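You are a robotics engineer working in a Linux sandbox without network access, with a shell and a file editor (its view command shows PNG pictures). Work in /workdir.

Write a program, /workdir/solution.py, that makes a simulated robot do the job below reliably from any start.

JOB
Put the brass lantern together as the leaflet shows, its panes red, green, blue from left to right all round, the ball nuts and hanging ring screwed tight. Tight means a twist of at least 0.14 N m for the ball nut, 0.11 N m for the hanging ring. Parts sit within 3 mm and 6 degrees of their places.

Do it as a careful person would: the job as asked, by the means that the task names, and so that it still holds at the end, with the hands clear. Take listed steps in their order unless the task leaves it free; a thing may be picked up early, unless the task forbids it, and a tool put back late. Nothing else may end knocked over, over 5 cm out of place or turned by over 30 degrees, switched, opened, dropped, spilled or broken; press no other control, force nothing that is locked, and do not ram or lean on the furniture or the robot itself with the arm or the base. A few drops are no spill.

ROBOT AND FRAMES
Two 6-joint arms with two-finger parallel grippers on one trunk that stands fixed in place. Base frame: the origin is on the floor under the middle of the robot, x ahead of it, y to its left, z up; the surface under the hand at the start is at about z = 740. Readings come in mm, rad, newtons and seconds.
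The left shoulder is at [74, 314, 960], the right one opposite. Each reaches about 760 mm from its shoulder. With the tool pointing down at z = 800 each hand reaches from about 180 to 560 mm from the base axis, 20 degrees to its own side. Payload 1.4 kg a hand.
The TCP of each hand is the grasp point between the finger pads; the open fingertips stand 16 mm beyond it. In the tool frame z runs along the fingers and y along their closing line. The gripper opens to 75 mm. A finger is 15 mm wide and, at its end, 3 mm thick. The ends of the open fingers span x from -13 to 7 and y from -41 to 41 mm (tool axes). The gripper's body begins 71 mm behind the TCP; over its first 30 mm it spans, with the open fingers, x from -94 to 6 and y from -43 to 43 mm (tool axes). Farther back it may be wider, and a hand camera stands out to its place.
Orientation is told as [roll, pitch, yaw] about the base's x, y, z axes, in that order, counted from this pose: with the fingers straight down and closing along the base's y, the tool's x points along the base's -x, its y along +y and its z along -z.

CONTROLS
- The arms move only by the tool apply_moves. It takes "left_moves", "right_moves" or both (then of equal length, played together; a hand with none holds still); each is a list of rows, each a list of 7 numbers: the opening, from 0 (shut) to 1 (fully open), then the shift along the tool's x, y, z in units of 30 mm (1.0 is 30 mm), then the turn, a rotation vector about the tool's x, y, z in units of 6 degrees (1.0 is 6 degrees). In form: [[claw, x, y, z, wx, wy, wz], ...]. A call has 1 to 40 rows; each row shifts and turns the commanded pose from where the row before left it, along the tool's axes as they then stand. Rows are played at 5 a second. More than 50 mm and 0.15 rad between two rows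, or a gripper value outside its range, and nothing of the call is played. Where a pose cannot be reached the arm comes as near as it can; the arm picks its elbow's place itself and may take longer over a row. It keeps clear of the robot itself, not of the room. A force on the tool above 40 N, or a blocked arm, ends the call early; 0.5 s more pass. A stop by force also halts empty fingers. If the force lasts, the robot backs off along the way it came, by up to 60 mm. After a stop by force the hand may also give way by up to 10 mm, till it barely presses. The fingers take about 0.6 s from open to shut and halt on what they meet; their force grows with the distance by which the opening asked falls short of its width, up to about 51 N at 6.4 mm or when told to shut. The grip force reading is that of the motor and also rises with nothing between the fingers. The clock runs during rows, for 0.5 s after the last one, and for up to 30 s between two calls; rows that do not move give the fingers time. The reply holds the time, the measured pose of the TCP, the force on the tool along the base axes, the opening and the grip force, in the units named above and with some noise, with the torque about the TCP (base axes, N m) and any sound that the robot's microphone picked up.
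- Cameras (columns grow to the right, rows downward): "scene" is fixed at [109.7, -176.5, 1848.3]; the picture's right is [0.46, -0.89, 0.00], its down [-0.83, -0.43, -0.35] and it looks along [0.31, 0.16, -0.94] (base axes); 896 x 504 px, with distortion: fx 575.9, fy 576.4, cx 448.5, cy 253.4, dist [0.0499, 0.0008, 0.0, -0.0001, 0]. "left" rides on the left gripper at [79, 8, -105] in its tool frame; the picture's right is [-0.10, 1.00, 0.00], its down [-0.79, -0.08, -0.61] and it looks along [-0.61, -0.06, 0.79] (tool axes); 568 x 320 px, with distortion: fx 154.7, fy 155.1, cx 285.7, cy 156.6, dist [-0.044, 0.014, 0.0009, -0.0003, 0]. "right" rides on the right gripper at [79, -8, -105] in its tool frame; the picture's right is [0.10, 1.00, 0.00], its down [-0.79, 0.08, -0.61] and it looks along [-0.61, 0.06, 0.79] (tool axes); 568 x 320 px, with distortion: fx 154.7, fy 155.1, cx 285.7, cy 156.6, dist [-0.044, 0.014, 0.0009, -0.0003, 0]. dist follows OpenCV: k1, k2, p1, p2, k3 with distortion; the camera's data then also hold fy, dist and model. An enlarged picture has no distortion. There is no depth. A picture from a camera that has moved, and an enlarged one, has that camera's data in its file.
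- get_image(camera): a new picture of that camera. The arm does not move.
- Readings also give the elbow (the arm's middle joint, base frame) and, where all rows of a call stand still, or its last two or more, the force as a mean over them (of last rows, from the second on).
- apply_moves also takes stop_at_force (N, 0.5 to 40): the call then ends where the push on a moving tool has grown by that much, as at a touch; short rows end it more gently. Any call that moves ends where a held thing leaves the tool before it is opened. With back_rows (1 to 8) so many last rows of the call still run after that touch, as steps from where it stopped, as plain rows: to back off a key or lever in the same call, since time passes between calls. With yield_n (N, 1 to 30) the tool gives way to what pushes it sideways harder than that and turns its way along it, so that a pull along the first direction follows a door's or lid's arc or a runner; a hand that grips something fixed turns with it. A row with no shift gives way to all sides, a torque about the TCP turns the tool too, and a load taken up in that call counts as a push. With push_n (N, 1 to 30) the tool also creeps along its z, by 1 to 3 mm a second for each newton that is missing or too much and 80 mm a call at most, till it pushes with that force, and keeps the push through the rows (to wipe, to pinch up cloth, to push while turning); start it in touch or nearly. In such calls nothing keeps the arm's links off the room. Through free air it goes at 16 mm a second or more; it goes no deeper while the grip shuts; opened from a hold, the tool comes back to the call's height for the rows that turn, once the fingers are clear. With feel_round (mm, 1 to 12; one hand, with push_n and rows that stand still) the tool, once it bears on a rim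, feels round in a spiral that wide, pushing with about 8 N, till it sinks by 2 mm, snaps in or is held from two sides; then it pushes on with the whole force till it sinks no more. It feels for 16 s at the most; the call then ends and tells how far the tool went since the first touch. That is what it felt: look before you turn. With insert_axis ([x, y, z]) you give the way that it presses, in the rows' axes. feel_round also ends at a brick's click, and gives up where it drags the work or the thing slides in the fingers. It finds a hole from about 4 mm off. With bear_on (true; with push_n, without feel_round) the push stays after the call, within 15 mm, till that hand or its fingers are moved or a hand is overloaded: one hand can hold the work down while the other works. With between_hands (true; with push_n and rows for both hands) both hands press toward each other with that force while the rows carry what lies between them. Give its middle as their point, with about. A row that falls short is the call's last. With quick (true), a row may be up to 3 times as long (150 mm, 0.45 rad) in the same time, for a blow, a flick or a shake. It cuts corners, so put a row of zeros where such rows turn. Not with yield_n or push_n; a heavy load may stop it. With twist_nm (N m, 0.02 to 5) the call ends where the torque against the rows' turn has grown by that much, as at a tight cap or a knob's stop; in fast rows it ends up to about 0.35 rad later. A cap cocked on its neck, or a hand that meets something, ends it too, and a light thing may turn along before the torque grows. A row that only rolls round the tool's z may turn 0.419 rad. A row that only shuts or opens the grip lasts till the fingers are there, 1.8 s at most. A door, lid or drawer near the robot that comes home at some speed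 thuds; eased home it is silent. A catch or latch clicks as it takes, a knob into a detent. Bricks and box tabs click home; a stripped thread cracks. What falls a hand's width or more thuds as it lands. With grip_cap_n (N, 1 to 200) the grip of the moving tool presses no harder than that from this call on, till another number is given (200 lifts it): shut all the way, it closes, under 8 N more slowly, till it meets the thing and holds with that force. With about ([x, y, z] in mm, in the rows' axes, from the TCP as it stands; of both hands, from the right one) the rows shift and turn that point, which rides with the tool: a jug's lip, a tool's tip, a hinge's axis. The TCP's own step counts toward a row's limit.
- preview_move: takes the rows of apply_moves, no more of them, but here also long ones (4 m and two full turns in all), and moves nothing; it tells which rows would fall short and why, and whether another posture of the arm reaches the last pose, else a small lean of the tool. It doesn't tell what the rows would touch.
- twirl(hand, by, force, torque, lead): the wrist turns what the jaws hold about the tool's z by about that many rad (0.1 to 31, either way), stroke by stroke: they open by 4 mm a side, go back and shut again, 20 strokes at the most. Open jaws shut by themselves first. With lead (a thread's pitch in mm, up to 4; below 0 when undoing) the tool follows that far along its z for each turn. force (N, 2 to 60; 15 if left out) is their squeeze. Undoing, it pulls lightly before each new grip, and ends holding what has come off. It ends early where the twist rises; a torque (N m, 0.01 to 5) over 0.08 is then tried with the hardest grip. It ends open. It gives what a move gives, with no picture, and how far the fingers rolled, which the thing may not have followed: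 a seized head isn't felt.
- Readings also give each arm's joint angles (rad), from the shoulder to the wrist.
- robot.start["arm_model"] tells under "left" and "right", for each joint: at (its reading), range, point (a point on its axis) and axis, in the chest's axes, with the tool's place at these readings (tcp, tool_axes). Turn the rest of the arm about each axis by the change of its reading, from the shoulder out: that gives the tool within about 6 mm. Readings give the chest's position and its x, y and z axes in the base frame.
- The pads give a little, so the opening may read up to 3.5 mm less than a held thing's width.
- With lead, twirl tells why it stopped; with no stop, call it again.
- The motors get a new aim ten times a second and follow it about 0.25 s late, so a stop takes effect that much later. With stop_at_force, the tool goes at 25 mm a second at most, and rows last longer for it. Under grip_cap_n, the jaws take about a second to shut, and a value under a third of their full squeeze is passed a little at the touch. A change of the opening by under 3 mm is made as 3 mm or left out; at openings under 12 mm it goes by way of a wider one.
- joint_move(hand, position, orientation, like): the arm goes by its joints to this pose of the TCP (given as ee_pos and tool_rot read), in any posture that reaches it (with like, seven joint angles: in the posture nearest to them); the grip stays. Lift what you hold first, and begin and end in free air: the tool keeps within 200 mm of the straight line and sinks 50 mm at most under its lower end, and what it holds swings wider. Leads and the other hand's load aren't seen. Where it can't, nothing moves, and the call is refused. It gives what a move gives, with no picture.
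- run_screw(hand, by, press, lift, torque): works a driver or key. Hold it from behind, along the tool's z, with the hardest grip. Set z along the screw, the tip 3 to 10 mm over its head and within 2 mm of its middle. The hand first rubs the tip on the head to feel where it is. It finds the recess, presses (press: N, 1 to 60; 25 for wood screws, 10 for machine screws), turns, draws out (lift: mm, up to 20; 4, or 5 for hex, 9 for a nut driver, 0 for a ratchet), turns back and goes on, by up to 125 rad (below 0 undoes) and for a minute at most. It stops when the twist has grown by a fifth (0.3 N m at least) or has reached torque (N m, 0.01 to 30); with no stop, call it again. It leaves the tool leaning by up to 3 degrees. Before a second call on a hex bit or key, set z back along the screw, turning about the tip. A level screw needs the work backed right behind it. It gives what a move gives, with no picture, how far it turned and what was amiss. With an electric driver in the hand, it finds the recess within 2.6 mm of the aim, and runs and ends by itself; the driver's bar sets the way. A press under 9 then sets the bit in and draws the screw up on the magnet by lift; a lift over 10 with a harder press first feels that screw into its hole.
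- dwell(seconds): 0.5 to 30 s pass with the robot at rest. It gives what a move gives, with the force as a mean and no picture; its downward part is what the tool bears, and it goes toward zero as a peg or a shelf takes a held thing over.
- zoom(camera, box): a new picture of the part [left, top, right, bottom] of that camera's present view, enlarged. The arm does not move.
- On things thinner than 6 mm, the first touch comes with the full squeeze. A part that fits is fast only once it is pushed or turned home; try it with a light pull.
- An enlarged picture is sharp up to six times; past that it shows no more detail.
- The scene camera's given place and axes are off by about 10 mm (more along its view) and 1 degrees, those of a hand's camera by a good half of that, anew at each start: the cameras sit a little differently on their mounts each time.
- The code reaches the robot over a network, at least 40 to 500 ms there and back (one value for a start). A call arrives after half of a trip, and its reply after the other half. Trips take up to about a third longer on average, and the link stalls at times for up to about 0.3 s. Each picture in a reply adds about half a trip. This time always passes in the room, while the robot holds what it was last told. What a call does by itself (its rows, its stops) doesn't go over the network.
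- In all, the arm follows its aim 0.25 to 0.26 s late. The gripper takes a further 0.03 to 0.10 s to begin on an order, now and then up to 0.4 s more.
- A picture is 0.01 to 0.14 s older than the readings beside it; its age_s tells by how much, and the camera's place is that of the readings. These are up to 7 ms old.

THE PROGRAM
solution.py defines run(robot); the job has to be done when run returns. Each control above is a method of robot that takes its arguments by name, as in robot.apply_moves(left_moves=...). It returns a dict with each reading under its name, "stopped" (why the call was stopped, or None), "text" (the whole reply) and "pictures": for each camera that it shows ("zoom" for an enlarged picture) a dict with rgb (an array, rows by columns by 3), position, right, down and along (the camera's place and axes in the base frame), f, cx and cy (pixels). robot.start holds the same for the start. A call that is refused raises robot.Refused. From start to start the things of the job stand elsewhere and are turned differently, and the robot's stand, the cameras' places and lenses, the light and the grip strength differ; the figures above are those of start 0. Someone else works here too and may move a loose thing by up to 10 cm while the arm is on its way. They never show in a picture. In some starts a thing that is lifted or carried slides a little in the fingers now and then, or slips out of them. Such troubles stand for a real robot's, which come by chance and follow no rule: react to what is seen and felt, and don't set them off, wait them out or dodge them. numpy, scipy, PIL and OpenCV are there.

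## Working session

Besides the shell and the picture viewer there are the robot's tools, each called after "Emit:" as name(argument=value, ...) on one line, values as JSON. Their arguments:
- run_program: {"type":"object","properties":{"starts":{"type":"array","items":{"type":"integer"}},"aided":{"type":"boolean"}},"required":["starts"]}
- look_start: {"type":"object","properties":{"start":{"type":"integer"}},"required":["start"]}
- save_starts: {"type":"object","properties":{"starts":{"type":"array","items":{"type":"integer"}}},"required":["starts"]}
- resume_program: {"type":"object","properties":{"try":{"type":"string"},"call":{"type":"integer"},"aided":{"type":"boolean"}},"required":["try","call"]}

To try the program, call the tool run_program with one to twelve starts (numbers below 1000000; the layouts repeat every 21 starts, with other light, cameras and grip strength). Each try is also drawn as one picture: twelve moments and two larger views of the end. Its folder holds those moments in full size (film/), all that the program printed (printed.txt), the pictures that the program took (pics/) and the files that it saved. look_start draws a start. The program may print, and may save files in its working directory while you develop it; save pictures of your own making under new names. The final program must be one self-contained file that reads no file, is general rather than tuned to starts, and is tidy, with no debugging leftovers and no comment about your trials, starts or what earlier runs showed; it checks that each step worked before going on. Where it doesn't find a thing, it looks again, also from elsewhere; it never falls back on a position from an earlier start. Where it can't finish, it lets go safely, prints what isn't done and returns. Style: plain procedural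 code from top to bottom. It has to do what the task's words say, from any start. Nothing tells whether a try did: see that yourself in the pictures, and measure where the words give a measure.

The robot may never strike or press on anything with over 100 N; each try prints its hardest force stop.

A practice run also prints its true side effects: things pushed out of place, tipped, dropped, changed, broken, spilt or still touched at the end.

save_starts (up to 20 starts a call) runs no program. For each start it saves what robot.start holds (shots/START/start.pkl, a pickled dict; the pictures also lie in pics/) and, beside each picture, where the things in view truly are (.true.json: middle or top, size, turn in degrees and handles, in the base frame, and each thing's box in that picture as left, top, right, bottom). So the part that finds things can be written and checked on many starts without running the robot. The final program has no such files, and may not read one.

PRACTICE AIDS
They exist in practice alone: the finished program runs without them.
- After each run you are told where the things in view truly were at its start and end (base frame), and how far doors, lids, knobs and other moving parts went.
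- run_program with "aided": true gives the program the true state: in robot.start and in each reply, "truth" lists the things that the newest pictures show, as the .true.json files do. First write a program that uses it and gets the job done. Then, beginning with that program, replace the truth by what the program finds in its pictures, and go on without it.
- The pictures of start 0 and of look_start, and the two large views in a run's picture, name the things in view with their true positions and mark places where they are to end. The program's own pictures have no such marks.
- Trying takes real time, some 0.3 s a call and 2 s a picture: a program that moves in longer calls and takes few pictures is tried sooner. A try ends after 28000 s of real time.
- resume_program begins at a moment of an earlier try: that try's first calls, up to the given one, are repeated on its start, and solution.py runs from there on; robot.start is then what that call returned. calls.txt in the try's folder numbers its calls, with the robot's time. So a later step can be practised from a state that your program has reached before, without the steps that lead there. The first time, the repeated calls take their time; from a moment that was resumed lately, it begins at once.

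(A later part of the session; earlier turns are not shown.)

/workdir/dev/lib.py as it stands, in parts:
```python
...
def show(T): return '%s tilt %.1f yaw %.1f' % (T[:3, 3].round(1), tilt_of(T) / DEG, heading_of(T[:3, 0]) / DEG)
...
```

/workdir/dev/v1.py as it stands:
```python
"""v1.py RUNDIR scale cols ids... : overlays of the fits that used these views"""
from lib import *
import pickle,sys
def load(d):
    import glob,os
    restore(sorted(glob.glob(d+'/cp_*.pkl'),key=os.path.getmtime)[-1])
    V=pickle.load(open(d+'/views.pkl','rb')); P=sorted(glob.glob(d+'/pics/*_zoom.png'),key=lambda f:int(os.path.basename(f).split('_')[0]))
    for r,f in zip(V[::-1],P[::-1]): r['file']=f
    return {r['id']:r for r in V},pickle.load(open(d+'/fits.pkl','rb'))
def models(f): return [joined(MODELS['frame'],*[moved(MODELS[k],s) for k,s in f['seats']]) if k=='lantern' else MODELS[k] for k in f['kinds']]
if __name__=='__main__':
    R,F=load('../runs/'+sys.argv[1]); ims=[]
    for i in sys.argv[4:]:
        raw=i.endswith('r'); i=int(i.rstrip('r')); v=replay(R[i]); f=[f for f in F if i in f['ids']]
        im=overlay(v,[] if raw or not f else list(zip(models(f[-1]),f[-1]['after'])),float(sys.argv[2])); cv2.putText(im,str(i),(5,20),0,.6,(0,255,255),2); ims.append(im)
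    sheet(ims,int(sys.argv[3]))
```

Emit:
run_program(starts=[112,113,114,115,116,117,118,119,120,121,122,123])

```text
start 112: the program ran to its end; ended at 831 s after 509 calls; force stops 0; side effects: none; picture: runs/027_start112/film.png
truly, at the start (base frame, mm): lantern frame middle [530.0, 80.0, 818.0], turned -90.0 degrees; lantern pane middle [455.0, 410.0, 803.0], turned -90.0 degrees; lantern pane middle [455.0, 325.0, 803.0], turned -90.0 degrees; lantern pane middle [535.0, 410.0, 803.0], turned -90.0 degrees; lantern pane middle [455.0, 240.0, 803.0], turned -90.0 degrees; lantern pane middle [535.0, 325.0, 803.0], turned -90.0 degrees; lantern pane middle [535.0, 240.0, 803.0], turned -90.0 degrees; candle cup middle [465.0, -67.0, 760.0], turned -89.0 degrees; lantern candle middle [551.0, -65.0, 780.0], turned -89.0 degrees; crown plate middle [513.0, -334.0, 760.0], turned -89.0 degrees; lantern dome middle [510.0, -173.0, 795.0], turned -59.0 degrees; ball nut middle [386.0, 481.0, 751.0], turned -173.0 degrees; ball nut middle [418.0, 533.0, 759.0], turned -105.0 degrees; ball nut middle [632.0, 439.0, 751.0], turned -164.0 degrees; hanging ring middle [525.0, 535.0, 774.0], turned -90.0 degrees; lantern parts board middle [511.0, -226.0, 748.0], turned -89.0 degrees
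truly, at the end (base frame, mm): lantern frame middle [281.0, 105.0, 818.0], turned -119.0 degrees; lantern pane middle [233.0, 131.0, 823.0], turned 61.0 degrees; lantern pane middle [328.0, 134.0, 823.0], turned -58.0 degrees; lantern pane middle [280.0, 160.0, 823.0], turned -179.0 degrees; lantern pane middle [330.0, 78.0, 823.0], turned -119.0 degrees; lantern pane middle [234.0, 76.0, 823.0], turned 121.0 degrees; lantern pane middle [283.0, 50.0, 823.0], turned 1.0 degrees; candle cup middle [281.0, 106.0, 780.0], turned -20.0 degrees; lantern candle middle [282.0, 105.0, 804.0], turned -56.0 degrees; crown plate middle [306.0, 107.0, 884.0], turned -2.0 degrees; lantern dome middle [510.0, -173.0, 795.0], turned -59.0 degrees; ball nut middle [386.0, 481.0, 751.0], turned -173.0 degrees; ball nut middle [418.0, 533.0, 759.0], turned -105.0 degrees; ball nut middle [632.0, 439.0, 751.0], turned -164.0 degrees; hanging ring middle [525.0, 535.0, 774.0], turned -90.0 degrees; pane rack board middle [495.0, 380.0, 754.0], turned -90.0 degrees
opped: not found: crown. Not built in: crown, dome, ring, nut, nut, nut.
[509 831s r1273 c86] end
                                                                                                                                                                                                                                                                                                                                                                                                                                                                                                                                                                                                                                                                                                                                                                                                                                                                                                                                                                                                                                                                                                                                                                                                                                                                                    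                                                                                                                                                                                                                                                                                                                                                                                                                                                                                                                                                                                                                                                                                                                                                                                                                                                                                                                                                                                                                                                                                                                                                                                                            .

start 113: the program ran to its end; ended at 1759 s after 872 calls; force stops 0; side effects: none; picture: runs/027_start113/film.png
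truly, at the start (base frame, mm): lantern frame middle [530.0, 30.0, 818.0], turned -90.0 degrees; lantern pane middle [455.0, 360.0, 803.0], turned -90.0 degrees; lantern pane middle [455.0, 275.0, 803.0], turned -90.0 degrees; lantern pane middle [535.0, 360.0, 803.0], turned -90.0 degrees; lantern pane middle [455.0, 190.0, 803.0], turned -90.0 degrees; lantern pane middle [535.0, 275.0, 803.0], turned -90.0 degrees; lantern pane middle [535.0, 190.0, 803.0], turned -90.0 degrees; candle cup middle [464.0, -126.0, 760.0], turned -89.0 degrees; lantern candle middle [550.0, -125.0, 780.0], turned -89.0 degrees; crown plate middle [511.0, -394.0, 760.0], turned -89.0 degrees; lantern dome middle [509.0, -233.0, 795.0], turned -59.0 degrees; ball nut middle [450.0, 430.0, 762.0], turned -90.0 degrees; ball nut middle [443.0, 475.0, 759.0], turned -69.0 degrees; ball nut middle [565.0, 425.0, 759.0], turned -104.0 degrees; hanging ring middle [529.0, 515.0, 752.0], turned 178.0 degrees; lantern parts board middle [510.0, -286.0, 748.0], turned -89.0 degrees
truly, at the end (base frame, mm): lantern frame middle [296.0, 103.0, 818.0], turned -97.0 degrees; lantern pane middle [351.0, 96.0, 823.0], turned -97.0 degrees; lantern pane middle [330.0, 147.0, 823.0], turned -36.0 degrees; lantern pane middle [318.0, 52.0, 823.0], turned -157.0 degrees; lantern pane middle [242.0, 109.0, 823.0], turned -97.0 degrees; lantern pane middle [264.0, 59.0, 823.0], turned -37.0 degrees; lantern pane middle [275.0, 153.0, 823.0], turned 23.0 degrees; candle cup middle [297.0, 104.0, 780.0], turned 0.0 degrees; lantern candle middle [296.0, 103.0, 804.0], turned -31.0 degrees; crown plate middle [297.0, 103.0, 884.0], turned 23.0 degrees; lantern dome middle [297.0, 103.0, 928.0], turned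 -39.0 degrees; ball nut middle [355.0, 128.0, 902.0], turned -93.0 degrees; ball nut middle [245.0, 141.0, 902.0], turned -107.0 degrees; ball nut middle [289.0, 40.0, 902.0], turned 170.0 degrees; hanging ring middle [297.0, 103.0, 993.0], turned -159.0 degrees; pane rack board middle [495.0, 330.0, 754.0], turned -90.0 degrees
44/45 
[870 1750s r2628 c108] SEATED ring
The lantern is put together.
[872 1758s r2637 c109] end
                                                                                                                                                                                                                                                                                                                                                                                                                                                                                                                                                                                                                                                                                                                                                                                                                                                                                                                                                                                                                                                                                                                                                                                                                                                                                                                                                                                                                                                                                                                                                                                                                                                                                                                                                                                                                                                                                                                                                                                                                                                  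                                                                                                                                                                                                                                                                                                                                                                                                                                              .

start 114: the program ran to its end; ended at 1589 s after 933 calls; force stops 0; side effects: none; picture: runs/027_start114/film.png
truly, at the start (base frame, mm): lantern frame middle [530.0, 30.0, 818.0], turned -90.0 degrees; lantern pane middle [455.0, 360.0, 803.0], turned -90.0 degrees; lantern pane middle [455.0, 275.0, 803.0], turned -90.0 degrees; lantern pane middle [535.0, 360.0, 803.0], turned -90.0 degrees; lantern pane middle [455.0, 190.0, 803.0], turned -90.0 degrees; lantern pane middle [535.0, 275.0, 803.0], turned -90.0 degrees; lantern pane middle [535.0, 190.0, 803.0], turned -90.0 degrees; candle cup middle [425.0, -112.0, 760.0], turned -23.0 degrees; lantern candle middle [531.0, -116.0, 780.0], turned -90.0 degrees; crown plate middle [487.0, -383.0, 760.0], turned -90.0 degrees; lantern dome middle [470.0, -216.0, 795.0], turned -172.0 degrees; ball nut middle [404.0, 385.0, 750.0], turned 30.0 degrees; ball nut middle [473.0, 497.0, 759.0], turned -90.0 degrees; ball nut middle [590.0, 397.0, 751.0], turned -1.0 degrees; hanging ring middle [552.0, 485.0, 756.0], turned 26.0 degrees; lantern parts board middle [488.0, -275.0, 748.0], turned -90.0 degrees
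truly, at the end (base frame, mm): lantern frame middle [286.0, 101.0, 818.0], turned -95.0 degrees; lantern pane middle [340.0, 97.0, 823.0], turned -94.0 degrees; lantern pane middle [309.0, 52.0, 823.0], turned -154.0 degrees; lantern pane middle [231.0, 105.0, 823.0], turned -94.0 degrees; lantern pane middle [255.0, 56.0, 823.0], turned -34.0 degrees; candle cup middle [286.0, 102.0, 780.0], turned 75.0 degrees; lantern candle middle [286.0, 101.0, 804.0], turned -34.0 degrees; crown plate middle [286.0, 102.0, 884.0], turned -94.0 degrees; lantern dome middle [286.0, 102.0, 928.0], turned -96.0 degrees; ball nut middle [343.0, 129.0, 902.0], turned -120.0 degrees; ball nut middle [233.0, 137.0, 902.0], turned -81.0 degrees; ball nut middle [281.0, 38.0, 902.0], turned -139.0 degrees; hanging ring middle [286.0, 102.0, 993.0], turned -157.0 degrees; pane rack board middle [495.0, 330.0, 754.0], turned -90.0 degrees; lantern parts board middle [488.0, -275.0, 748.0], turned -90.0 degrees
56/55 
[931 1581s r2657 c105] SEATED ring
The lantern is put together.
[933 1589s r2666 c106] end
                                                                                                                                                                                                                                                                                                                                                                                                                                                                                                                                                                                                                                                                                                                                                                                                                                                                                                                                                                                                                                                                                                                                                                                                                                                                                                                                              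                                                                                                                                                                                                                                                                                                                                                                                                                                                                                                                                                                                                                                                                                                                                                                                                                                                                                                                                                                                                                                                                                                                                                  .

start 115: the program ran to its end; ended at 925 s after 468 calls; force stops 0; side effects: lan nut1 on the floor; picture: runs/027_start115/film.png
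truly, at the start (base frame, mm): lantern frame middle [519.0, -67.0, 818.0], turned -21.0 degrees; lantern pane middle [505.0, 260.0, 803.0], turned -90.0 degrees; lantern pane middle [505.0, 175.0, 803.0], turned -90.0 degrees; lantern pane middle [585.0, 260.0, 803.0], turned -90.0 degrees; lantern pane middle [505.0, 90.0, 803.0], turned -90.0 degrees; lantern pane middle [585.0, 175.0, 803.0], turned -90.0 degrees; lantern pane middle [585.0, 90.0, 803.0], turned -90.0 degrees; candle cup middle [492.0, -230.0, 760.0], turned -89.0 degrees; lantern candle middle [604.0, -334.0, 780.0], turned 122.0 degrees; crown plate middle [537.0, -498.0, 760.0], turned -90.0 degrees; lantern dome middle [493.0, -316.0, 795.0], turned -175.0 degrees; ball nut middle [487.0, 342.0, 759.0], turned 17.0 degrees; ball nut middle [500.0, 385.0, 762.0], turned -90.0 degrees; ball nut middle [575.0, 330.0, 762.0], turned -90.0 degrees; hanging ring middle [554.0, 366.0, 756.0], turned 17.0 degrees; pane rack board middle [545.0, 230.0, 754.0], turned -90.0 degrees
truly, at the end (base frame, mm): lantern frame middle [303.0, 101.0, 818.0], turned -18.0 degrees; lantern pane middle [339.0, 60.0, 823.0], turned 42.0 degrees; lantern pane middle [357.0, 113.0, 823.0], turned -77.0 degrees; lantern pane middle [285.0, 49.0, 823.0], turned 162.0 degrees; lantern pane middle [267.0, 142.0, 823.0], turned 41.0 degrees; lantern pane middle [375.0, 282.0, 819.0], turned -29.0 degrees; lantern pane middle [320.0, 154.0, 823.0], turned -18.0 degrees; candle cup middle [303.0, 103.0, 780.0], turned -52.0 degrees; lantern candle middle [303.0, 102.0, 804.0], turned 132.0 degrees; crown plate middle [537.0, -498.0, 760.0], turned -90.0 degrees; lantern dome middle [493.0, -316.0, 795.0], turned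 -175.0 degrees; ball nut middle [262.0, 392.0, 751.0], turned 27.0 degrees; ball nut middle [79.0, 420.0, 11.0], turned -143.0 degrees; ball nut middle [287.0, 391.0, 750.0], turned -8.0 degrees; hanging ring middle [336.0, 392.0, 748.0], turned 25.0 degrees; pane rack board middle [315.0, 281.0, 765.0], turned -29.0 degrees
truly, parts that move: water pump slides from 0 (shut) to 24 (open) mm: -0 at the start, -0 to -0 on the way, -0 at the end
d not be measured. Not built in: crown, dome, pane, ring, nut, nut, nut.
[468 925s r1470 c90] end
                                                                                                                                                                                                                                                                                                                                                                                                                                                                                                                                                                                                                                                                                                                                                                                                                                                                                                                                                                                                                                                                                                                                                                                                                                                                                                                                                                                                                                                                                                                                                                                                                                                                                                                                                                                                                                                                                                                         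                                                                                                                                                                                                                                                                                                                                                                                                                                                                                                                                                                       .

start 116: the program ran to its end; ended at 1677 s after 994 calls; force stops 0; side effects: none; picture: runs/027_start116/film.png
truly, at the start (base frame, mm): lantern frame middle [530.0, -70.0, 818.0], turned -90.0 degrees; lantern pane middle [455.0, 260.0, 803.0], turned -90.0 degrees; lantern pane middle [455.0, 175.0, 803.0], turned -90.0 degrees; lantern pane middle [535.0, 260.0, 803.0], turned -90.0 degrees; lantern pane middle [455.0, 90.0, 803.0], turned -90.0 degrees; lantern pane middle [535.0, 175.0, 803.0], turned -90.0 degrees; lantern pane middle [535.0, 90.0, 803.0], turned -90.0 degrees; candle cup middle [433.0, -197.0, 760.0], turned 140.0 degrees; lantern candle middle [552.0, -217.0, 780.0], turned -89.0 degrees; crown plate middle [513.0, -485.0, 760.0], turned -89.0 degrees; lantern dome middle [511.0, -325.0, 795.0], turned -59.0 degrees; ball nut middle [371.0, 369.0, 750.0], turned -66.0 degrees; ball nut middle [457.0, 424.0, 751.0], turned 96.0 degrees; ball nut middle [535.0, 356.0, 759.0], turned -106.0 degrees; hanging ring middle [548.0, 415.0, 751.0], turned 61.0 degrees; lantern parts board middle [512.0, -378.0, 748.0], turned -89.0 degrees
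truly, at the end (base frame, mm): lantern frame middle [283.0, 101.0, 818.0], turned -96.0 degrees; lantern pane middle [338.0, 95.0, 823.0], turned -96.0 degrees; lantern pane middle [316.0, 145.0, 823.0], turned -36.0 degrees; lantern pane middle [306.0, 51.0, 823.0], turned 24.0 degrees; lantern pane middle [229.0, 106.0, 823.0], turned -96.0 degrees; lantern pane middle [251.0, 57.0, 823.0], turned -36.0 degrees; lantern pane middle [261.0, 152.0, 823.0], turned 24.0 degrees; candle cup middle [283.0, 100.0, 780.0], turned -132.0 degrees; lantern candle middle [283.0, 100.0, 804.0], turned -77.0 degrees; crown plate middle [283.0, 100.0, 884.0], turned 24.0 degrees; lantern dome middle [283.0, 100.0, 928.0], turned -38.0 degrees; ball nut middle [341.0, 126.0, 902.0], turned 51.0 degrees; ball nut middle [232.0, 138.0, 902.0], turned -109.0 degrees; ball nut middle [276.0, 38.0, 902.0], turned -100.0 degrees; hanging ring middle [283.0, 100.0, 993.0], turned -158.0 degrees; lantern parts board middle [512.0, -378.0, 748.0], turned -89.0 degrees
truly, parts that move: water pump slides from 0 (shut) to 24 (open) mm: -0 at the start, -0 to -0 on the way, -0 at the end
58/57 
[992 1670s r2585 c117] SEATED ring
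The lantern is put together.
[994 1677s r2594 c118] end
                                                                                                                                                                                                                                                                                                                                                                                                                                                                                                                                                                                                                                                                                                                                                                                                                                                                                                                                                                                                                                                                                                                                                                                                                                                                                                                                                                                                                                                                                                                                                                                                                                                                                                                                                                                                                                                                                                                                                                                                                                                                                                                                                                                                                                                                                                                                                                                                                                        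                                                        .

start 117: the program ran to its end; ended at 1391 s after 831 calls; force stops 0; side effects: none; picture: runs/027_start117/film.png
truly, at the start (base frame, mm): lantern frame middle [530.0, -120.0, 818.0], turned -90.0 degrees; lantern pane middle [455.0, 210.0, 803.0], turned -90.0 degrees; lantern pane middle [455.0, 125.0, 803.0], turned -90.0 degrees; lantern pane middle [535.0, 210.0, 803.0], turned -90.0 degrees; lantern pane middle [455.0, 40.0, 803.0], turned -90.0 degrees; lantern pane middle [535.0, 125.0, 803.0], turned -90.0 degrees; lantern pane middle [535.0, 40.0, 803.0], turned -90.0 degrees; candle cup middle [444.0, -245.0, 760.0], turned -68.0 degrees; lantern candle middle [426.0, -373.0, 780.0], turned 50.0 degrees; crown plate middle [495.0, -538.0, 760.0], turned -90.0 degrees; lantern dome middle [533.0, -382.0, 795.0], turned 66.0 degrees; ball nut middle [450.0, 280.0, 762.0], turned -90.0 degrees; ball nut middle [450.0, 335.0, 762.0], turned -90.0 degrees; ball nut middle [587.0, 261.0, 752.0], turned -64.0 degrees; hanging ring middle [540.0, 339.0, 756.0], turned -7.0 degrees; lantern parts board middle [495.0, -430.0, 748.0], turned -90.0 degrees
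truly, at the end (base frame, mm): lantern frame middle [289.0, 99.0, 818.0], turned -86.0 degrees; lantern pane middle [344.0, 102.0, 823.0], turned -85.0 degrees; lantern pane middle [313.0, 148.0, 823.0], turned -26.0 degrees; lantern pane middle [320.0, 53.0, 823.0], turned 34.0 degrees; lantern pane middle [234.0, 95.0, 823.0], turned -86.0 degrees; lantern pane middle [265.0, 49.0, 823.0], turned -25.0 degrees; lantern pane middle [258.0, 144.0, 823.0], turned 34.0 degrees; candle cup middle [288.0, 98.0, 780.0], turned 33.0 degrees; lantern candle middle [288.0, 98.0, 804.0], turned 102.0 degrees; crown plate middle [289.0, 98.0, 884.0], turned -86.0 degrees; lantern dome middle [289.0, 98.0, 928.0], turned 92.0 degrees; ball nut middle [341.0, 134.0, 902.0], turned -82.0 degrees; ball nut middle [232.0, 126.0, 902.0], turned -98.0 degrees; ball nut middle [293.0, 35.0, 902.0], turned -154.0 degrees; hanging ring middle [289.0, 98.0, 993.0], turned -162.0 degrees; lantern parts board middle [493.0, -434.0, 748.0], turned -90.0 degrees
truly, parts that move: water pump slides from 0 (shut) to 24 (open) mm: -0 at the start, -0 to -0 on the way, -0 at the end
57/55 
[829 1383s r2364 c103] SEATED ring
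The lantern is put together.
[831 1390s r2373 c104] end
                                                                                                                                                                                                                                                                                                                                                                                                                                                                                                                                                                                                                                                                                                                                                                                                                                                                                                                                                                                                                                                                                                                                                                                                                                                                                                                                                                                                                                                                                                                                                                                                                                                                                                                                                                                                                                                                                                                                                                                                                                                                                                                                                                                                                                                                                                                                                                                                                                        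                                                        .

start 118: the program ran to its end; ended at 1532 s after 882 calls; force stops 0; side effects: none; picture: runs/027_start118/film.png
truly, at the start (base frame, mm): lantern frame middle [525.0, 14.0, 818.0], turned 92.0 degrees; lantern pane middle [455.0, 360.0, 803.0], turned -90.0 degrees; lantern pane middle [455.0, 275.0, 803.0], turned -90.0 degrees; lantern pane middle [535.0, 360.0, 803.0], turned -90.0 degrees; lantern pane middle [455.0, 190.0, 803.0], turned -90.0 degrees; lantern pane middle [535.0, 275.0, 803.0], turned -90.0 degrees; lantern pane middle [535.0, 190.0, 803.0], turned -90.0 degrees; candle cup middle [442.0, -130.0, 760.0], turned -87.0 degrees; lantern candle middle [528.0, -126.0, 780.0], turned -87.0 degrees; crown plate middle [498.0, -395.0, 760.0], turned -87.0 degrees; lantern dome middle [490.0, -234.0, 795.0], turned -57.0 degrees; ball nut middle [472.0, 434.0, 759.0], turned -105.0 degrees; ball nut middle [463.0, 496.0, 759.0], turned -45.0 degrees; ball nut middle [525.0, 430.0, 762.0], turned -90.0 degrees; hanging ring middle [565.0, 482.0, 755.0], turned 144.0 degrees; lantern parts board middle [493.0, -287.0, 748.0], turned -87.0 degrees
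truly, at the end (base frame, mm): lantern frame middle [290.0, 102.0, 818.0], turned 91.0 degrees; lantern pane middle [318.0, 54.0, 823.0], turned 31.0 degrees; lantern pane middle [263.0, 53.0, 823.0], turned 151.0 degrees; lantern pane middle [262.0, 150.0, 823.0], turned 31.0 degrees; lantern pane middle [235.0, 101.0, 823.0], turned -89.0 degrees; candle cup middle [291.0, 102.0, 780.0], turned 69.0 degrees; lantern candle middle [290.0, 102.0, 804.0], turned 33.0 degrees; crown plate middle [290.0, 103.0, 884.0], turned 91.0 degrees; lantern dome middle [290.0, 103.0, 928.0], turned 29.0 degrees; ball nut middle [289.0, 166.0, 902.0], turned -117.0 degrees; ball nut middle [236.0, 70.0, 902.0], turned -173.0 degrees; ball nut middle [346.0, 71.0, 902.0], turned -155.0 degrees; hanging ring middle [290.0, 103.0, 993.0], turned -151.0 degrees; pane rack board middle [495.0, 330.0, 754.0], turned -90.0 degrees; lantern parts board middle [493.0, -287.0, 748.0], turned -87.0 degrees
48/50 
[880 1524s r2415 c103] SEATED ring
The lantern is put together.
[882 1532s r2425 c104] end
                                                                                                                                                                                                                                                                                                                                                                                                                                                                                                                                                                                                                                                                                                                                                                                                                                                                                                                                                                                                                                                                                                                                                                                                                                                                                                                                                    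                                                                                                                                                                                                                                                                                                                                                                                                                                                                                                                                                                                                                                                                                                                                                                                                                                                                                                                                                                                                                                                                                                                                            .

start 119: the program ran to its end; ended at 1923 s after 947 calls; force stops 0; side effects: none; picture: runs/027_start119/film.png
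truly, at the start (base frame, mm): lantern frame middle [530.0, -70.0, 818.0], turned -90.0 degrees; lantern pane middle [455.0, 260.0, 803.0], turned -90.0 degrees; lantern pane middle [455.0, 175.0, 803.0], turned -90.0 degrees; lantern pane middle [535.0, 260.0, 803.0], turned -90.0 degrees; lantern pane middle [455.0, 90.0, 803.0], turned -90.0 degrees; lantern pane middle [535.0, 175.0, 803.0], turned -90.0 degrees; lantern pane middle [535.0, 90.0, 803.0], turned -90.0 degrees; candle cup middle [554.0, -337.0, 760.0], turned -36.0 degrees; lantern candle middle [532.0, -216.0, 780.0], turned -91.0 degrees; crown plate middle [483.0, -483.0, 760.0], turned -91.0 degrees; lantern dome middle [460.0, -314.0, 795.0], turned 82.0 degrees; ball nut middle [397.0, 336.0, 750.0], turned 179.0 degrees; ball nut middle [450.0, 385.0, 762.0], turned -90.0 degrees; ball nut middle [606.0, 363.0, 751.0], turned 11.0 degrees; hanging ring middle [567.0, 425.0, 749.0], turned -69.0 degrees; lantern parts board middle [485.0, -375.0, 748.0], turned -91.0 degrees
truly, at the end (base frame, mm): lantern frame middle [295.0, 103.0, 818.0], turned -84.0 degrees; lantern pane middle [349.0, 109.0, 823.0], turned -83.0 degrees; lantern pane middle [318.0, 153.0, 823.0], turned -24.0 degrees; lantern pane middle [327.0, 58.0, 823.0], turned 36.0 degrees; lantern pane middle [241.0, 98.0, 823.0], turned -84.0 degrees; lantern pane middle [272.0, 53.0, 823.0], turned -24.0 degrees; lantern pane middle [263.0, 148.0, 823.0], turned 35.0 degrees; candle cup middle [296.0, 104.0, 780.0], turned 59.0 degrees; lantern candle middle [295.0, 104.0, 804.0], turned 9.0 degrees; crown plate middle [295.0, 104.0, 884.0], turned 36.0 degrees; lantern dome middle [295.0, 104.0, 928.0], turned -147.0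 degrees; ball nut middle [346.0, 140.0, 902.0], turned -107.0 degrees; ball nut middle [237.0, 129.0, 902.0], turned 151.0 degrees; ball nut middle [301.0, 40.0, 902.0], turned 11.0 degrees; hanging ring middle [295.0, 104.0, 993.0], turned -146.0 degrees; lantern parts board middle [485.0, -375.0, 748.0], turned -91.0 degrees
truly, parts that move: water pump slides from 0 (shut) to 24 (open) mm: -0 at the start, -0 to -0 on the way, -0 at the end
47/48 
[945 1914s r2888 c117] SEATED ring
The lantern is put together.
[947 1923s r2896 c118] end
                                                                                                                                                                                                                                                                                                                                                                                                                                                                                                                                                                                                                                                                                                                                                                                                                                                                                                                                                                                                                                                                                                                                                                                                                                                                                                                                                                                                                                                                                                                                                                                                                                                                                                                                                                                                                                                                                                                       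                                                                                                                                                                                                                                                                                                                                                                                                                                                                                                                                                                         .

start 120: the program ran to its end; ended at 1802 s after 900 calls; force stops 0; side effects: none; picture: runs/027_start120/film.png
truly, at the start (base frame, mm): lantern frame middle [530.0, -70.0, 818.0], turned -90.0 degrees; lantern pane middle [455.0, 260.0, 803.0], turned -90.0 degrees; lantern pane middle [455.0, 175.0, 803.0], turned -90.0 degrees; lantern pane middle [535.0, 260.0, 803.0], turned -90.0 degrees; lantern pane middle [455.0, 90.0, 803.0], turned -90.0 degrees; lantern pane middle [535.0, 175.0, 803.0], turned -90.0 degrees; lantern pane middle [535.0, 90.0, 803.0], turned -90.0 degrees; candle cup middle [427.0, -192.0, 760.0], turned 68.0 degrees; lantern candle middle [538.0, -220.0, 780.0], turned -90.0 degrees; crown plate middle [495.0, -488.0, 760.0], turned -90.0 degrees; lantern dome middle [495.0, -327.0, 795.0], turned -60.0 degrees; ball nut middle [450.0, 330.0, 762.0], turned -90.0 degrees; ball nut middle [450.0, 385.0, 762.0], turned -90.0 degrees; ball nut middle [546.0, 320.0, 759.0], turned 155.0 degrees; hanging ring middle [534.0, 410.0, 752.0], turned -172.0 degrees; lantern parts board middle [495.0, -380.0, 748.0], turned -90.0 degrees
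truly, at the end (base frame, mm): lantern frame middle [281.0, 104.0, 818.0], turned -97.0 degrees; lantern pane middle [335.0, 97.0, 823.0], turned -96.0 degrees; lantern pane middle [314.0, 148.0, 823.0], turned -36.0 degrees; lantern pane middle [303.0, 53.0, 823.0], turned 23.0 degrees; lantern pane middle [226.0, 111.0, 823.0], turned -97.0 degrees; lantern pane middle [248.0, 60.0, 823.0], turned -36.0 degrees; lantern pane middle [260.0, 155.0, 823.0], turned 22.0 degrees; candle cup middle [281.0, 105.0, 780.0], turned 157.0 degrees; lantern candle middle [282.0, 105.0, 804.0], turned 42.0 degrees; crown plate middle [281.0, 105.0, 884.0], turned 23.0 degrees; lantern dome middle [281.0, 105.0, 928.0], turned 21.0 degrees; ball nut middle [339.0, 129.0, 902.0], turned -93.0 degrees; ball nut middle [230.0, 143.0, 902.0], turned -97.0 degrees; ball nut middle [273.0, 41.0, 902.0], turned -102.0 degrees; hanging ring middle [281.0, 105.0, 993.0], turned -158.0 degrees; lantern parts board middle [495.0, -380.0, 748.0], turned -90.0 degrees
truly, parts that move: water pump slides from 0 (shut) to 24 (open) mm: -0 at the start, -0 to -0 on the way, -0 at the end
0 WIDE
[898 1794s r2956 c107] SEATED ring
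The lantern is put together.
[900 1802s r2963 c108] end
                                                                                                                                                                                                                                                                                                                                                                                                                                                                                                                                                                                                                                                                                                                                                                                                                                                                                                                                                                                                                                                                                                                                                                                                                                                                                                                                                                                                                                                                                                                                                                                                                                                                                                                                                                                                                                                                                                                                                                                                                                                                                                                                                                                                                                                                                                                                                                                                                                        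                                                        .

start 121: the program ran to its end; ended at 1703 s after 892 calls; force stops 0; side effects: none; picture: runs/027_start121/film.png
truly, at the start (base frame, mm): lantern frame middle [530.0, -20.0, 818.0], turned -90.0 degrees; lantern pane middle [455.0, 310.0, 803.0], turned -90.0 degrees; lantern pane middle [455.0, 225.0, 803.0], turned -90.0 degrees; lantern pane middle [535.0, 310.0, 803.0], turned -90.0 degrees; lantern pane middle [455.0, 140.0, 803.0], turned -90.0 degrees; lantern pane middle [535.0, 225.0, 803.0], turned -90.0 degrees; lantern pane middle [535.0, 140.0, 803.0], turned -90.0 degrees; candle cup middle [467.0, -174.0, 760.0], turned -93.0 degrees; lantern candle middle [538.0, -170.0, 780.0], turned -90.0 degrees; crown plate middle [495.0, -438.0, 760.0], turned -90.0 degrees; lantern dome middle [519.0, -281.0, 795.0], turned -48.0 degrees; ball nut middle [471.0, 390.0, 759.0], turned -171.0 degrees; ball nut middle [466.0, 458.0, 759.0], turned -18.0 degrees; ball nut middle [525.0, 380.0, 762.0], turned -90.0 degrees; hanging ring middle [563.0, 420.0, 754.0], turned -78.0 degrees; lantern parts board middle [495.0, -330.0, 748.0], turned -90.0 degrees
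truly, at the end (base frame, mm): lantern frame middle [289.0, 101.0, 818.0], turned -87.0 degrees; lantern pane middle [319.0, 54.0, 823.0], turned -147.0 degrees; lantern pane middle [234.0, 98.0, 823.0], turned -86.0 degrees; lantern pane middle [264.0, 52.0, 823.0], turned -26.0 degrees; candle cup middle [290.0, 101.0, 780.0], turned 6.0 degrees; lantern candle middle [290.0, 101.0, 804.0], turned -92.0 degrees; crown plate middle [290.0, 101.0, 884.0], turned -87.0 degrees; lantern dome middle [290.0, 101.0, 928.0], turned -29.0 degrees; ball nut middle [342.0, 135.0, 902.0], turned -147.0 degrees; ball nut middle [232.0, 129.0, 902.0], turned -100.0 degrees; ball nut middle [292.0, 37.0, 902.0], turned -123.0 degrees; hanging ring middle [290.0, 101.0, 993.0], turned -163.0 degrees; lantern parts board middle [495.0, -331.0, 748.0], turned -90.0 degrees; pane rack board middle [495.0, 280.0, 754.0], turned -90.0 degrees
truly, parts that move: water pump slides from 0 (shut) to 24 (open) mm: -0 at the start, -0 to -0 on the way, -0 at the end
46/45 
[890 1695s r2654 c109] SEATED ring
The lantern is put together.
[892 1703s r2664 c110] end
                                                                                                                                                                                                                                                                                                                                                                                                                                                                                                                                                                                                                                                                                                                                                                                                                                                                                                                                                                                                                                                                                                                                                                                                                                                                                  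                                                                                                                                                                                                                                                                                                                                                                                                                                                                                                                                                                                                                                                                                                                                                                                                                                                                                                                                                                                                                                                                                                                                                                                                              .

start 122: the program ran to its end; ended at 1559 s after 898 calls; force stops 0; side effects: none; picture: runs/027_start122/film.png
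truly, at the start (base frame, mm): lantern frame middle [530.0, -20.0, 818.0], turned -90.0 degrees; lantern pane middle [455.0, 310.0, 803.0], turned -90.0 degrees; lantern pane middle [455.0, 225.0, 803.0], turned -90.0 degrees; lantern pane middle [535.0, 310.0, 803.0], turned -90.0 degrees; lantern pane middle [455.0, 140.0, 803.0], turned -90.0 degrees; lantern pane middle [535.0, 225.0, 803.0], turned -90.0 degrees; lantern pane middle [535.0, 140.0, 803.0], turned -90.0 degrees; candle cup middle [436.0, -152.0, 760.0], turned 70.0 degrees; lantern candle middle [549.0, -166.0, 780.0], turned -90.0 degrees; crown plate middle [505.0, -434.0, 760.0], turned -90.0 degrees; lantern dome middle [505.0, -273.0, 795.0], turned -60.0 degrees; ball nut middle [450.0, 380.0, 762.0], turned -90.0 degrees; ball nut middle [499.0, 393.0, 759.0], turned -128.0 degrees; ball nut middle [558.0, 371.0, 759.0], turned 149.0 degrees; hanging ring middle [546.0, 470.0, 749.0], turned 91.0 degrees; lantern parts board middle [505.0, -326.0, 748.0], turned -90.0 degrees
truly, at the end (base frame, mm): lantern frame middle [277.0, 102.0, 818.0], turned -85.0 degrees; lantern pane middle [300.0, 152.0, 823.0], turned -25.0 degrees; lantern pane middle [308.0, 57.0, 823.0], turned 34.0 degrees; lantern pane middle [222.0, 98.0, 823.0], turned -85.0 degrees; lantern pane middle [253.0, 52.0, 823.0], turned -25.0 degrees; candle cup middle [277.0, 103.0, 780.0], turned 164.0 degrees; lantern candle middle [277.0, 103.0, 804.0], turned -25.0 degrees; crown plate middle [277.0, 103.0, 884.0], turned 35.0 degrees; lantern dome middle [277.0, 103.0, 928.0], turned -28.0 degrees; ball nut middle [329.0, 138.0, 902.0], turned -104.0 degrees; ball nut middle [219.0, 129.0, 902.0], turned -117.0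 degrees; ball nut middle [282.0, 39.0, 902.0], turned -94.0 degrees; hanging ring middle [277.0, 103.0, 993.0], turned -162.0 degrees; lantern parts board middle [505.0, -326.0, 748.0], turned -90.0 degrees; pane rack board middle [495.0, 279.0, 754.0], turned -90.0 degrees
truly, parts that move: water pump slides from 0 (shut) to 24 (open) mm: -0 at the start, -0 to -0 on the way, -0 at the end
2 WIDE
[896 1550s r2381 c108] SEATED ring
The lantern is put together.
[898 1558s r2391 c109] end
                                                                                                                                                                                                                                                                                                                                                                                                                                                                                                                                                                                                                                                                                                                                                                                                                                                                                                                                                                                                                                                                                                                                                                                                                                                                                                                                                                                                                                                                                                                                                                                                                                                                                                                                                                                                                                                                                                                                                                             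                                                                                                                                                                                                                                                                                                                                                                                                                                                                                                                   .

start 123: the program ran to its end; ended at 421 s after 231 calls; force stops 0; side effects: none; picture: runs/027_start123/film.png
truly, at the start (base frame, mm): lantern frame middle [530.0, 30.0, 818.0], turned -90.0 degrees; lantern pane middle [455.0, 360.0, 803.0], turned -90.0 degrees; lantern pane middle [455.0, 275.0, 803.0], turned -90.0 degrees; lantern pane middle [535.0, 360.0, 803.0], turned -90.0 degrees; lantern pane middle [455.0, 190.0, 803.0], turned -90.0 degrees; lantern pane middle [535.0, 275.0, 803.0], turned -90.0 degrees; lantern pane middle [535.0, 190.0, 803.0], turned -90.0 degrees; candle cup middle [439.0, -107.0, 760.0], turned 156.0 degrees; lantern candle middle [538.0, -120.0, 780.0], turned -90.0 degrees; crown plate middle [495.0, -388.0, 760.0], turned -90.0 degrees; lantern dome middle [495.0, -227.0, 795.0], turned -60.0 degrees; ball nut middle [450.0, 430.0, 762.0], turned -90.0 degrees; ball nut middle [412.0, 486.0, 754.0], turned -165.0 degrees; ball nut middle [525.0, 430.0, 762.0], turned -90.0 degrees; hanging ring middle [541.0, 466.0, 756.0], turned -5.0 degrees; lantern parts board middle [495.0, -280.0, 748.0], turned -90.0 degrees
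truly, at the end (base frame, mm): lantern frame middle [278.0, 104.0, 818.0], turned -86.0 degrees; lantern pane middle [455.0, 360.0, 803.0], turned -90.0 degrees; lantern pane middle [455.0, 275.0, 803.0], turned -90.0 degrees; lantern pane middle [535.0, 360.0, 803.0], turned -90.0 degrees; lantern pane middle [455.0, 190.0, 803.0], turned -90.0 degrees; lantern pane middle [535.0, 275.0, 803.0], turned -90.0 degrees; lantern pane middle [535.0, 190.0, 803.0], turned -90.0 degrees; candle cup middle [162.0, 30.0, 752.0], turned 11.0 degrees; lantern candle middle [538.0, -120.0, 780.0], turned -90.0 degrees; crown plate middle [495.0, -388.0, 760.0], turned -90.0 degrees; lantern dome middle [495.0, -227.0, 795.0], turned -60.0 degrees; ball nut middle [450.0, 430.0, 762.0], turned -90.0 degrees; ball nut middle [412.0, 486.0, 754.0], turned -165.0 degrees; ball nut middle [525.0, 430.0, 762.0], turned -90.0 degrees; hanging ring middle [541.0, 466.0, 756.0], turned -5.0 degrees; pane rack board middle [495.0, 330.0, 754.0], turned -90.0 degrees
me, cup, candle, pane, pane, pane, pane, pane, pane, ring, nut, nut, nut.
[231 421s r635 c64] end
                                                                                                                                                                                                                                                                                                                                                                                                                                                                                                                                                                                                                                                                                                                                                                                                                                                                                                                                                                                                                                                                                                                                                                                                                                                                                   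                                                                                                                                                                                                                                                                                                                                                                                                                                                                                                                                                                                                                                                                                                                                                                                                                                                                                                                                                                                                                                                                                                                                                                                                             .
```

```bash
cd /workdir/runs; echo == 112; sed -n '/checkpoint 9crown/,$p' 027_start112/printed.txt | cut -c1-200 | head -24; echo == 115; sed -n '/checkpoint 8pane/,$p' 027_start115/printed.txt | cut -c1-200 | head -30; echo == 123; sed -n '/checkpoint 1cup/,$p' 027_start123/printed.txt | cut -c1-200 | head -20
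```

```text
== 112
[378 629s r1002 c69] checkpoint 9crown
[383 639s r1014 c70] located crown 510.9 -343.5 759.1 t0 off 1 69/67 
[392 650s r1026 c70] grasp r crown gap 27.8 65 nudge 0.9 0.5 -0.3 fit -0.2 0.5 0.4 0.2 0.1 0.4 p0
   ! apply_moves stopped in row 28 (right hand): the held thing left the tool; the commanded pose is now the measured one []
[395 660s r1042 c70] failed: travel right from bring_over
[395 660s r1042 c70] failed: set_in right from install
Stopped: not found: crown. Not built in: crown, dome, ring, nut, nut, nut.
[509 831s r1273 c86] end
                                                                                                                                                                                                        
== 115
[401 798s r1328 c81] checkpoint 8pane
Stopped: the pane could not be measured. Not built in: crown, dome, pane, ring, nut, nut, nut.
[468 925s r1470 c90] end
                                                                                                                                                                                                        
== 123
[106 224s r372 c47] checkpoint 1cup
[111 234s r382 c47] located cup 442.2 -108.4 761.3 t1 off 3 59/57 
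[120 249s r399 c47] grasp r cup gap 29.0 60 nudge -0.1 1.5 -0.0 fit -1.0 -0.0 0.9 -0.4 -0.4 -0.0 p16
[127 262s r419 c49] steer grip change -0.0 0.0 0.0 0.0 0.0 0.0 FAILED
     126 -1.3 13.5 123.2 0.8 -0.1 -0.1 | 69/65/28/24 WIDE
[128 264s r422 c49] failed: set_in right from install
Stopped: the cup could not be measured. Not built in: crown, dome, cup, candle, pane, pane, pane, pane, pane, pane, ring, nut, nut, nut.
[231 421s r635 c64] end
                                                                                                                                                                                                        
```

```bash
cd /workdir/runs; sed -n '/checkpoint 6pane/,/checkpoint 8pane/p' 027_start115/printed.txt | cut -c1-170; sed -n 1,14p 027_start115/printed.txt | cut -c1-170; ls 027_start115/film; cd ../dev; python3 - <<'E'
from v1 import *
for d,lo in (('027_start115',401),('027_start123',120)):
    R,F=load('../runs/'+d); print(d,[i for i in R if i>lo])
    for f in [f for f in F if f['ids'][0]>lo and f['by']!='search_near'][:12]: print(' ',f['by'],f['ids'],f['kinds'],np.round(f['each'],2).tolist(),show(f['after'][-1]))
E
```

```text
[287 583s r960 c70] checkpoint 6pane
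[292 597s r978 c71] located pane 579.3 91.3 801.1 t0 off 4 63/59 
[300 612s r998 c72] grasp l pane gap 4.5 67 nudge -0.6 -0.3 0.9 fit -1.0 -0.4 0.5 -0.0 -0.3 -0.7 p34
   ~ heard: thud, thud
   ~ heard: thud
[316 639s r1060 c74] steer grip change -40.7 -0.7 3.3 0.1 22.7 0.3 
     306 0.0 41.6 111.9 6.5 15.6 3.8 | 66/63/59/70 WIDE
     309 0.9 17.7 120.0 0.5 -0.3 0.1 | 66/65/56/71 
     312 -0.7 15.1 122.3 0.0 -0.2 0.3 | 66/65/59/71 
     315 0.4 0.1 115.0 0.1 -0.1 -0.1 | 66/65/65/72 
[320 649s r1078 c74] lower True 115.0(0.4 0.1 F1) 104.6(0.7 -0.3 F1) 64.7(0.8 -0.6 F1) 25.2(1.3 -0.3 F0) 0.1(1.2 -0.5 F4)
[324 652s r1086 c75] SEATED pane
     323 0.7 1.2 0.2 0.7 0.1 -1.1 | 66/65/66/58 
[324 652s r1086 c75] checkpoint 7pane
[345 695s r1147 c78] located pane 495.7 88.7 741.2 t90 off 59 72/69 SEARCHED
[353 709s r1163 c78] grasp l pane gap 51.0 71 nudge -0.3 -1.2 0.7 fit 0.1 -1.5 -0.4 0.2 -0.0 0.2 p12
[362 729s r1196 c79] grasp r pane gap 4.2 61 nudge 0.1 -0.9 -0.5 fit -0.7 -0.8 -1.4 -0.5 0.3 -0.2 p40
[365 736s r1212 c79] HANDED OVER left True [ 438.4 -118.3  882.4] tilt 55.0 yaw -30.7
[375 758s r1252 c79] grasp l pane gap 4.2 56 nudge -0.5 -0.4 -0.3 fit 0.2 -0.1 -0.3 0.1 0.1 -0.5 p60
[378 766s r1266 c79] HANDED OVER right True [430.5   8.7 992.7] tilt 71.8 yaw 23.8
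[393 785s r1303 c81] steer grip change -1.3 0.5 -5.8 0.3 -0.5 0.6 
     383 -2.8 -14.6 117.6 -0.4 -0.4 0.3 | 67/62/63/62 
     386 1.6 0.8 117.0 0.3 -0.5 0.1 | 69/62/66/61 
     389 -1.1 -0.2 116.2 0.2 0.3 -0.0 | 68/62/65/62 
     392 -0.6 0.0 115.7 -0.1 0.3 0.2 | 68/63/65/62 
[397 795s r1320 c81] lower True 115.7(-0.6 0.0 F0) 104.2(-0.3 -0.3 F0) 64.2(-0.4 -0.3 F0) 24.3(-0.5 -0.2 F2) 0.3(-0.5 0.1 F9)
[401 798s r1328 c81] SEATED pane
     400 2.0 -1.7 -0.3 -0.9 0.1 -0.9 | 65/64/57/47 
[401 798s r1328 c81] checkpoint 8pane
[60 155s r281 c41] grasp l frame gap 24.0 68 nudge 1.2 -0.1 1.7 fit -0.1 0.1 -0.3 0.2 0.2 0.0 p17
[67 170s r306 c41] drag [-199.    0.    0.] went [-200.    1.    2.] turn [-1. -0. -0.]  F[-4,0,6]W[-4,4,1] F[-3,1,6]W[0,4,-12] F[-3,1,6]W[-2,7,-13] F[-3,1,6]W[8,-6,-10] 
[71 180s r322 c43] pulled [-199.    0.    0.] [307.9 -60.9 740. ] tilt 0.0 yaw 101.5
[79 198s r344 c45] grasp l frame gap 24.0 66 nudge 0.5 0.1 0.0 fit -0.9 0.4 0.0 0.1 0.2 -0.2 p35
[85 210s r365 c45] drag [-18. 161.   0.] went [-17. 162.   3.] turn [-0.  0. -0.]  F[0,4,6]W[-4,3,1] F[-1,4,6]W[1,-3,-11] F[-1,3,6]W[4,-6,-10] F[-1,3,6]W[2,-5,-10] F[-1,3
[89 216s r375 c46] pulled [-18. 161.   0.] [289.5  99.2 740. ] tilt 0.0 yaw 101.4
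left -0.3 0.9 0.1 3.8 0.8 0.9 | 4.2 -3.1 -2.8 | -1.0 2.2 -4.4
right 0.4 0.6 0.8 0.4 1.9 0.7 | -4.2 3.1 1.0 | -2.8 1.2 -17.1
[107 264s r437 c52] checkpoint 1cup
[112 275s r450 c53] located cup 482.1 -231.7 761.2 t1 off 6 60/57 
[119 290s r472 c53] grasp r cup gap 27.9 58 nudge 0.3 2.1 0.7 fit -0.0 0.1 0.3 -0.3 -0.4 0.0 p15
[141 322s r532 c56] steer grip change -0.0 -1.1 -0.2 0.0 0.0 -0.0 
     125 -1.6 -2.7 131.6 -1.2 0.7 0.1 | 64/68/53/49 
     128 1.7 0.2 137.5 -0.3 -0.0 0.1 | 64/67/54/53 
00_0s.png
01_29s.png
02_73s.png
03_97s.png
04_155s.png
05_218s.png
06_280s.png
07_393s.png
08_493s.png
09_609s.png
10_840s.png
11_925s.png
027_start115 [404, 406, 408, 410, 412, 414, 416, 418, 420, 422, 424, 426, 428, 430, 432, 434, 436, 438, 440, 442, 444, 446, 448, 450, 452, 454, 456, 458, 460, 462, 464, 466]
  match [458] ['pane'] [[0.52]] [471.1 569.6 753.5] tilt 6.4 yaw 5.7
  match [458] ['pane'] [[0.58]] [547.9 567.7 747.6] tilt 2.1 yaw -4.3
  match [458] ['pane'] [[0.45]] [490.2 561.7 746.5] tilt 6.9 yaw 166.2
027_start123 [126, 127, 131, 133, 135, 137, 139, 141, 143, 145, 147, 149, 151, 153, 155, 157, 159, 161, 163, 165, 167, 169, 171, 173, 175, 177, 179, 181, 183, 185, 187, 189, 191, 193, 195, 197, 199, 201, 203, 205, 207, 209, 211, 213, 215, 217, 219, 221, 223, 225, 227, 229]
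  measure [126, 127] ['lantern', 'cup'] [[0.7, 0.65], [0.16, 0.17]] [278.1  94.2 903.9] tilt 1.6 yaw 94.4
  match [135, 137] ['cup'] [[0.3, 0.46]] [176.8  34.  760.4] tilt 107.2 yaw 33.8
  match [135, 137] ['cup'] [[0.32, 0.59]] [165.3  29.6 744. ] tilt 2.6 yaw 11.9
  match [135, 137] ['cup'] [[0.21, 0.51]] [159.5  32.1 759.3] tilt 89.7 yaw 58.9
  match [135, 137] ['cup'] [[0.3, 0.39]] [188.1  24.9 764.5] tilt 88.9 yaw -135.8
  match [139, 141] ['cup'] [[0.25, 0.56]] [164.7  26.1 746.8] tilt 1.0 yaw -5.4
  match [139, 141] ['cup'] [[0.15, 0.32]] [182.4  23.  762. ] tilt 92.9 yaw -53.0
  match [143, 145] ['cup'] [[0.11, 0.45]] [161.3  19.3 766.4] tilt 91.3 yaw 110.9
  match [147, 149] ['cup'] [[0.23, 0.49]] [164.8  28.4 743.7] tilt 1.7 yaw 5.4
  match [147, 149] ['cup'] [[0.16, 0.29]] [159.9  23.2 759.1] tilt 85.5 yaw 16.5
  match [147, 149] ['cup'] [[0.13, 0.35]] [183.9  20.9 761.6] tilt 94.3 yaw -48.0
  match [147, 149] ['cup'] [[0.12, 0.37]] [171.8  12.6 758.7] tilt 93.7 yaw -109.6
```

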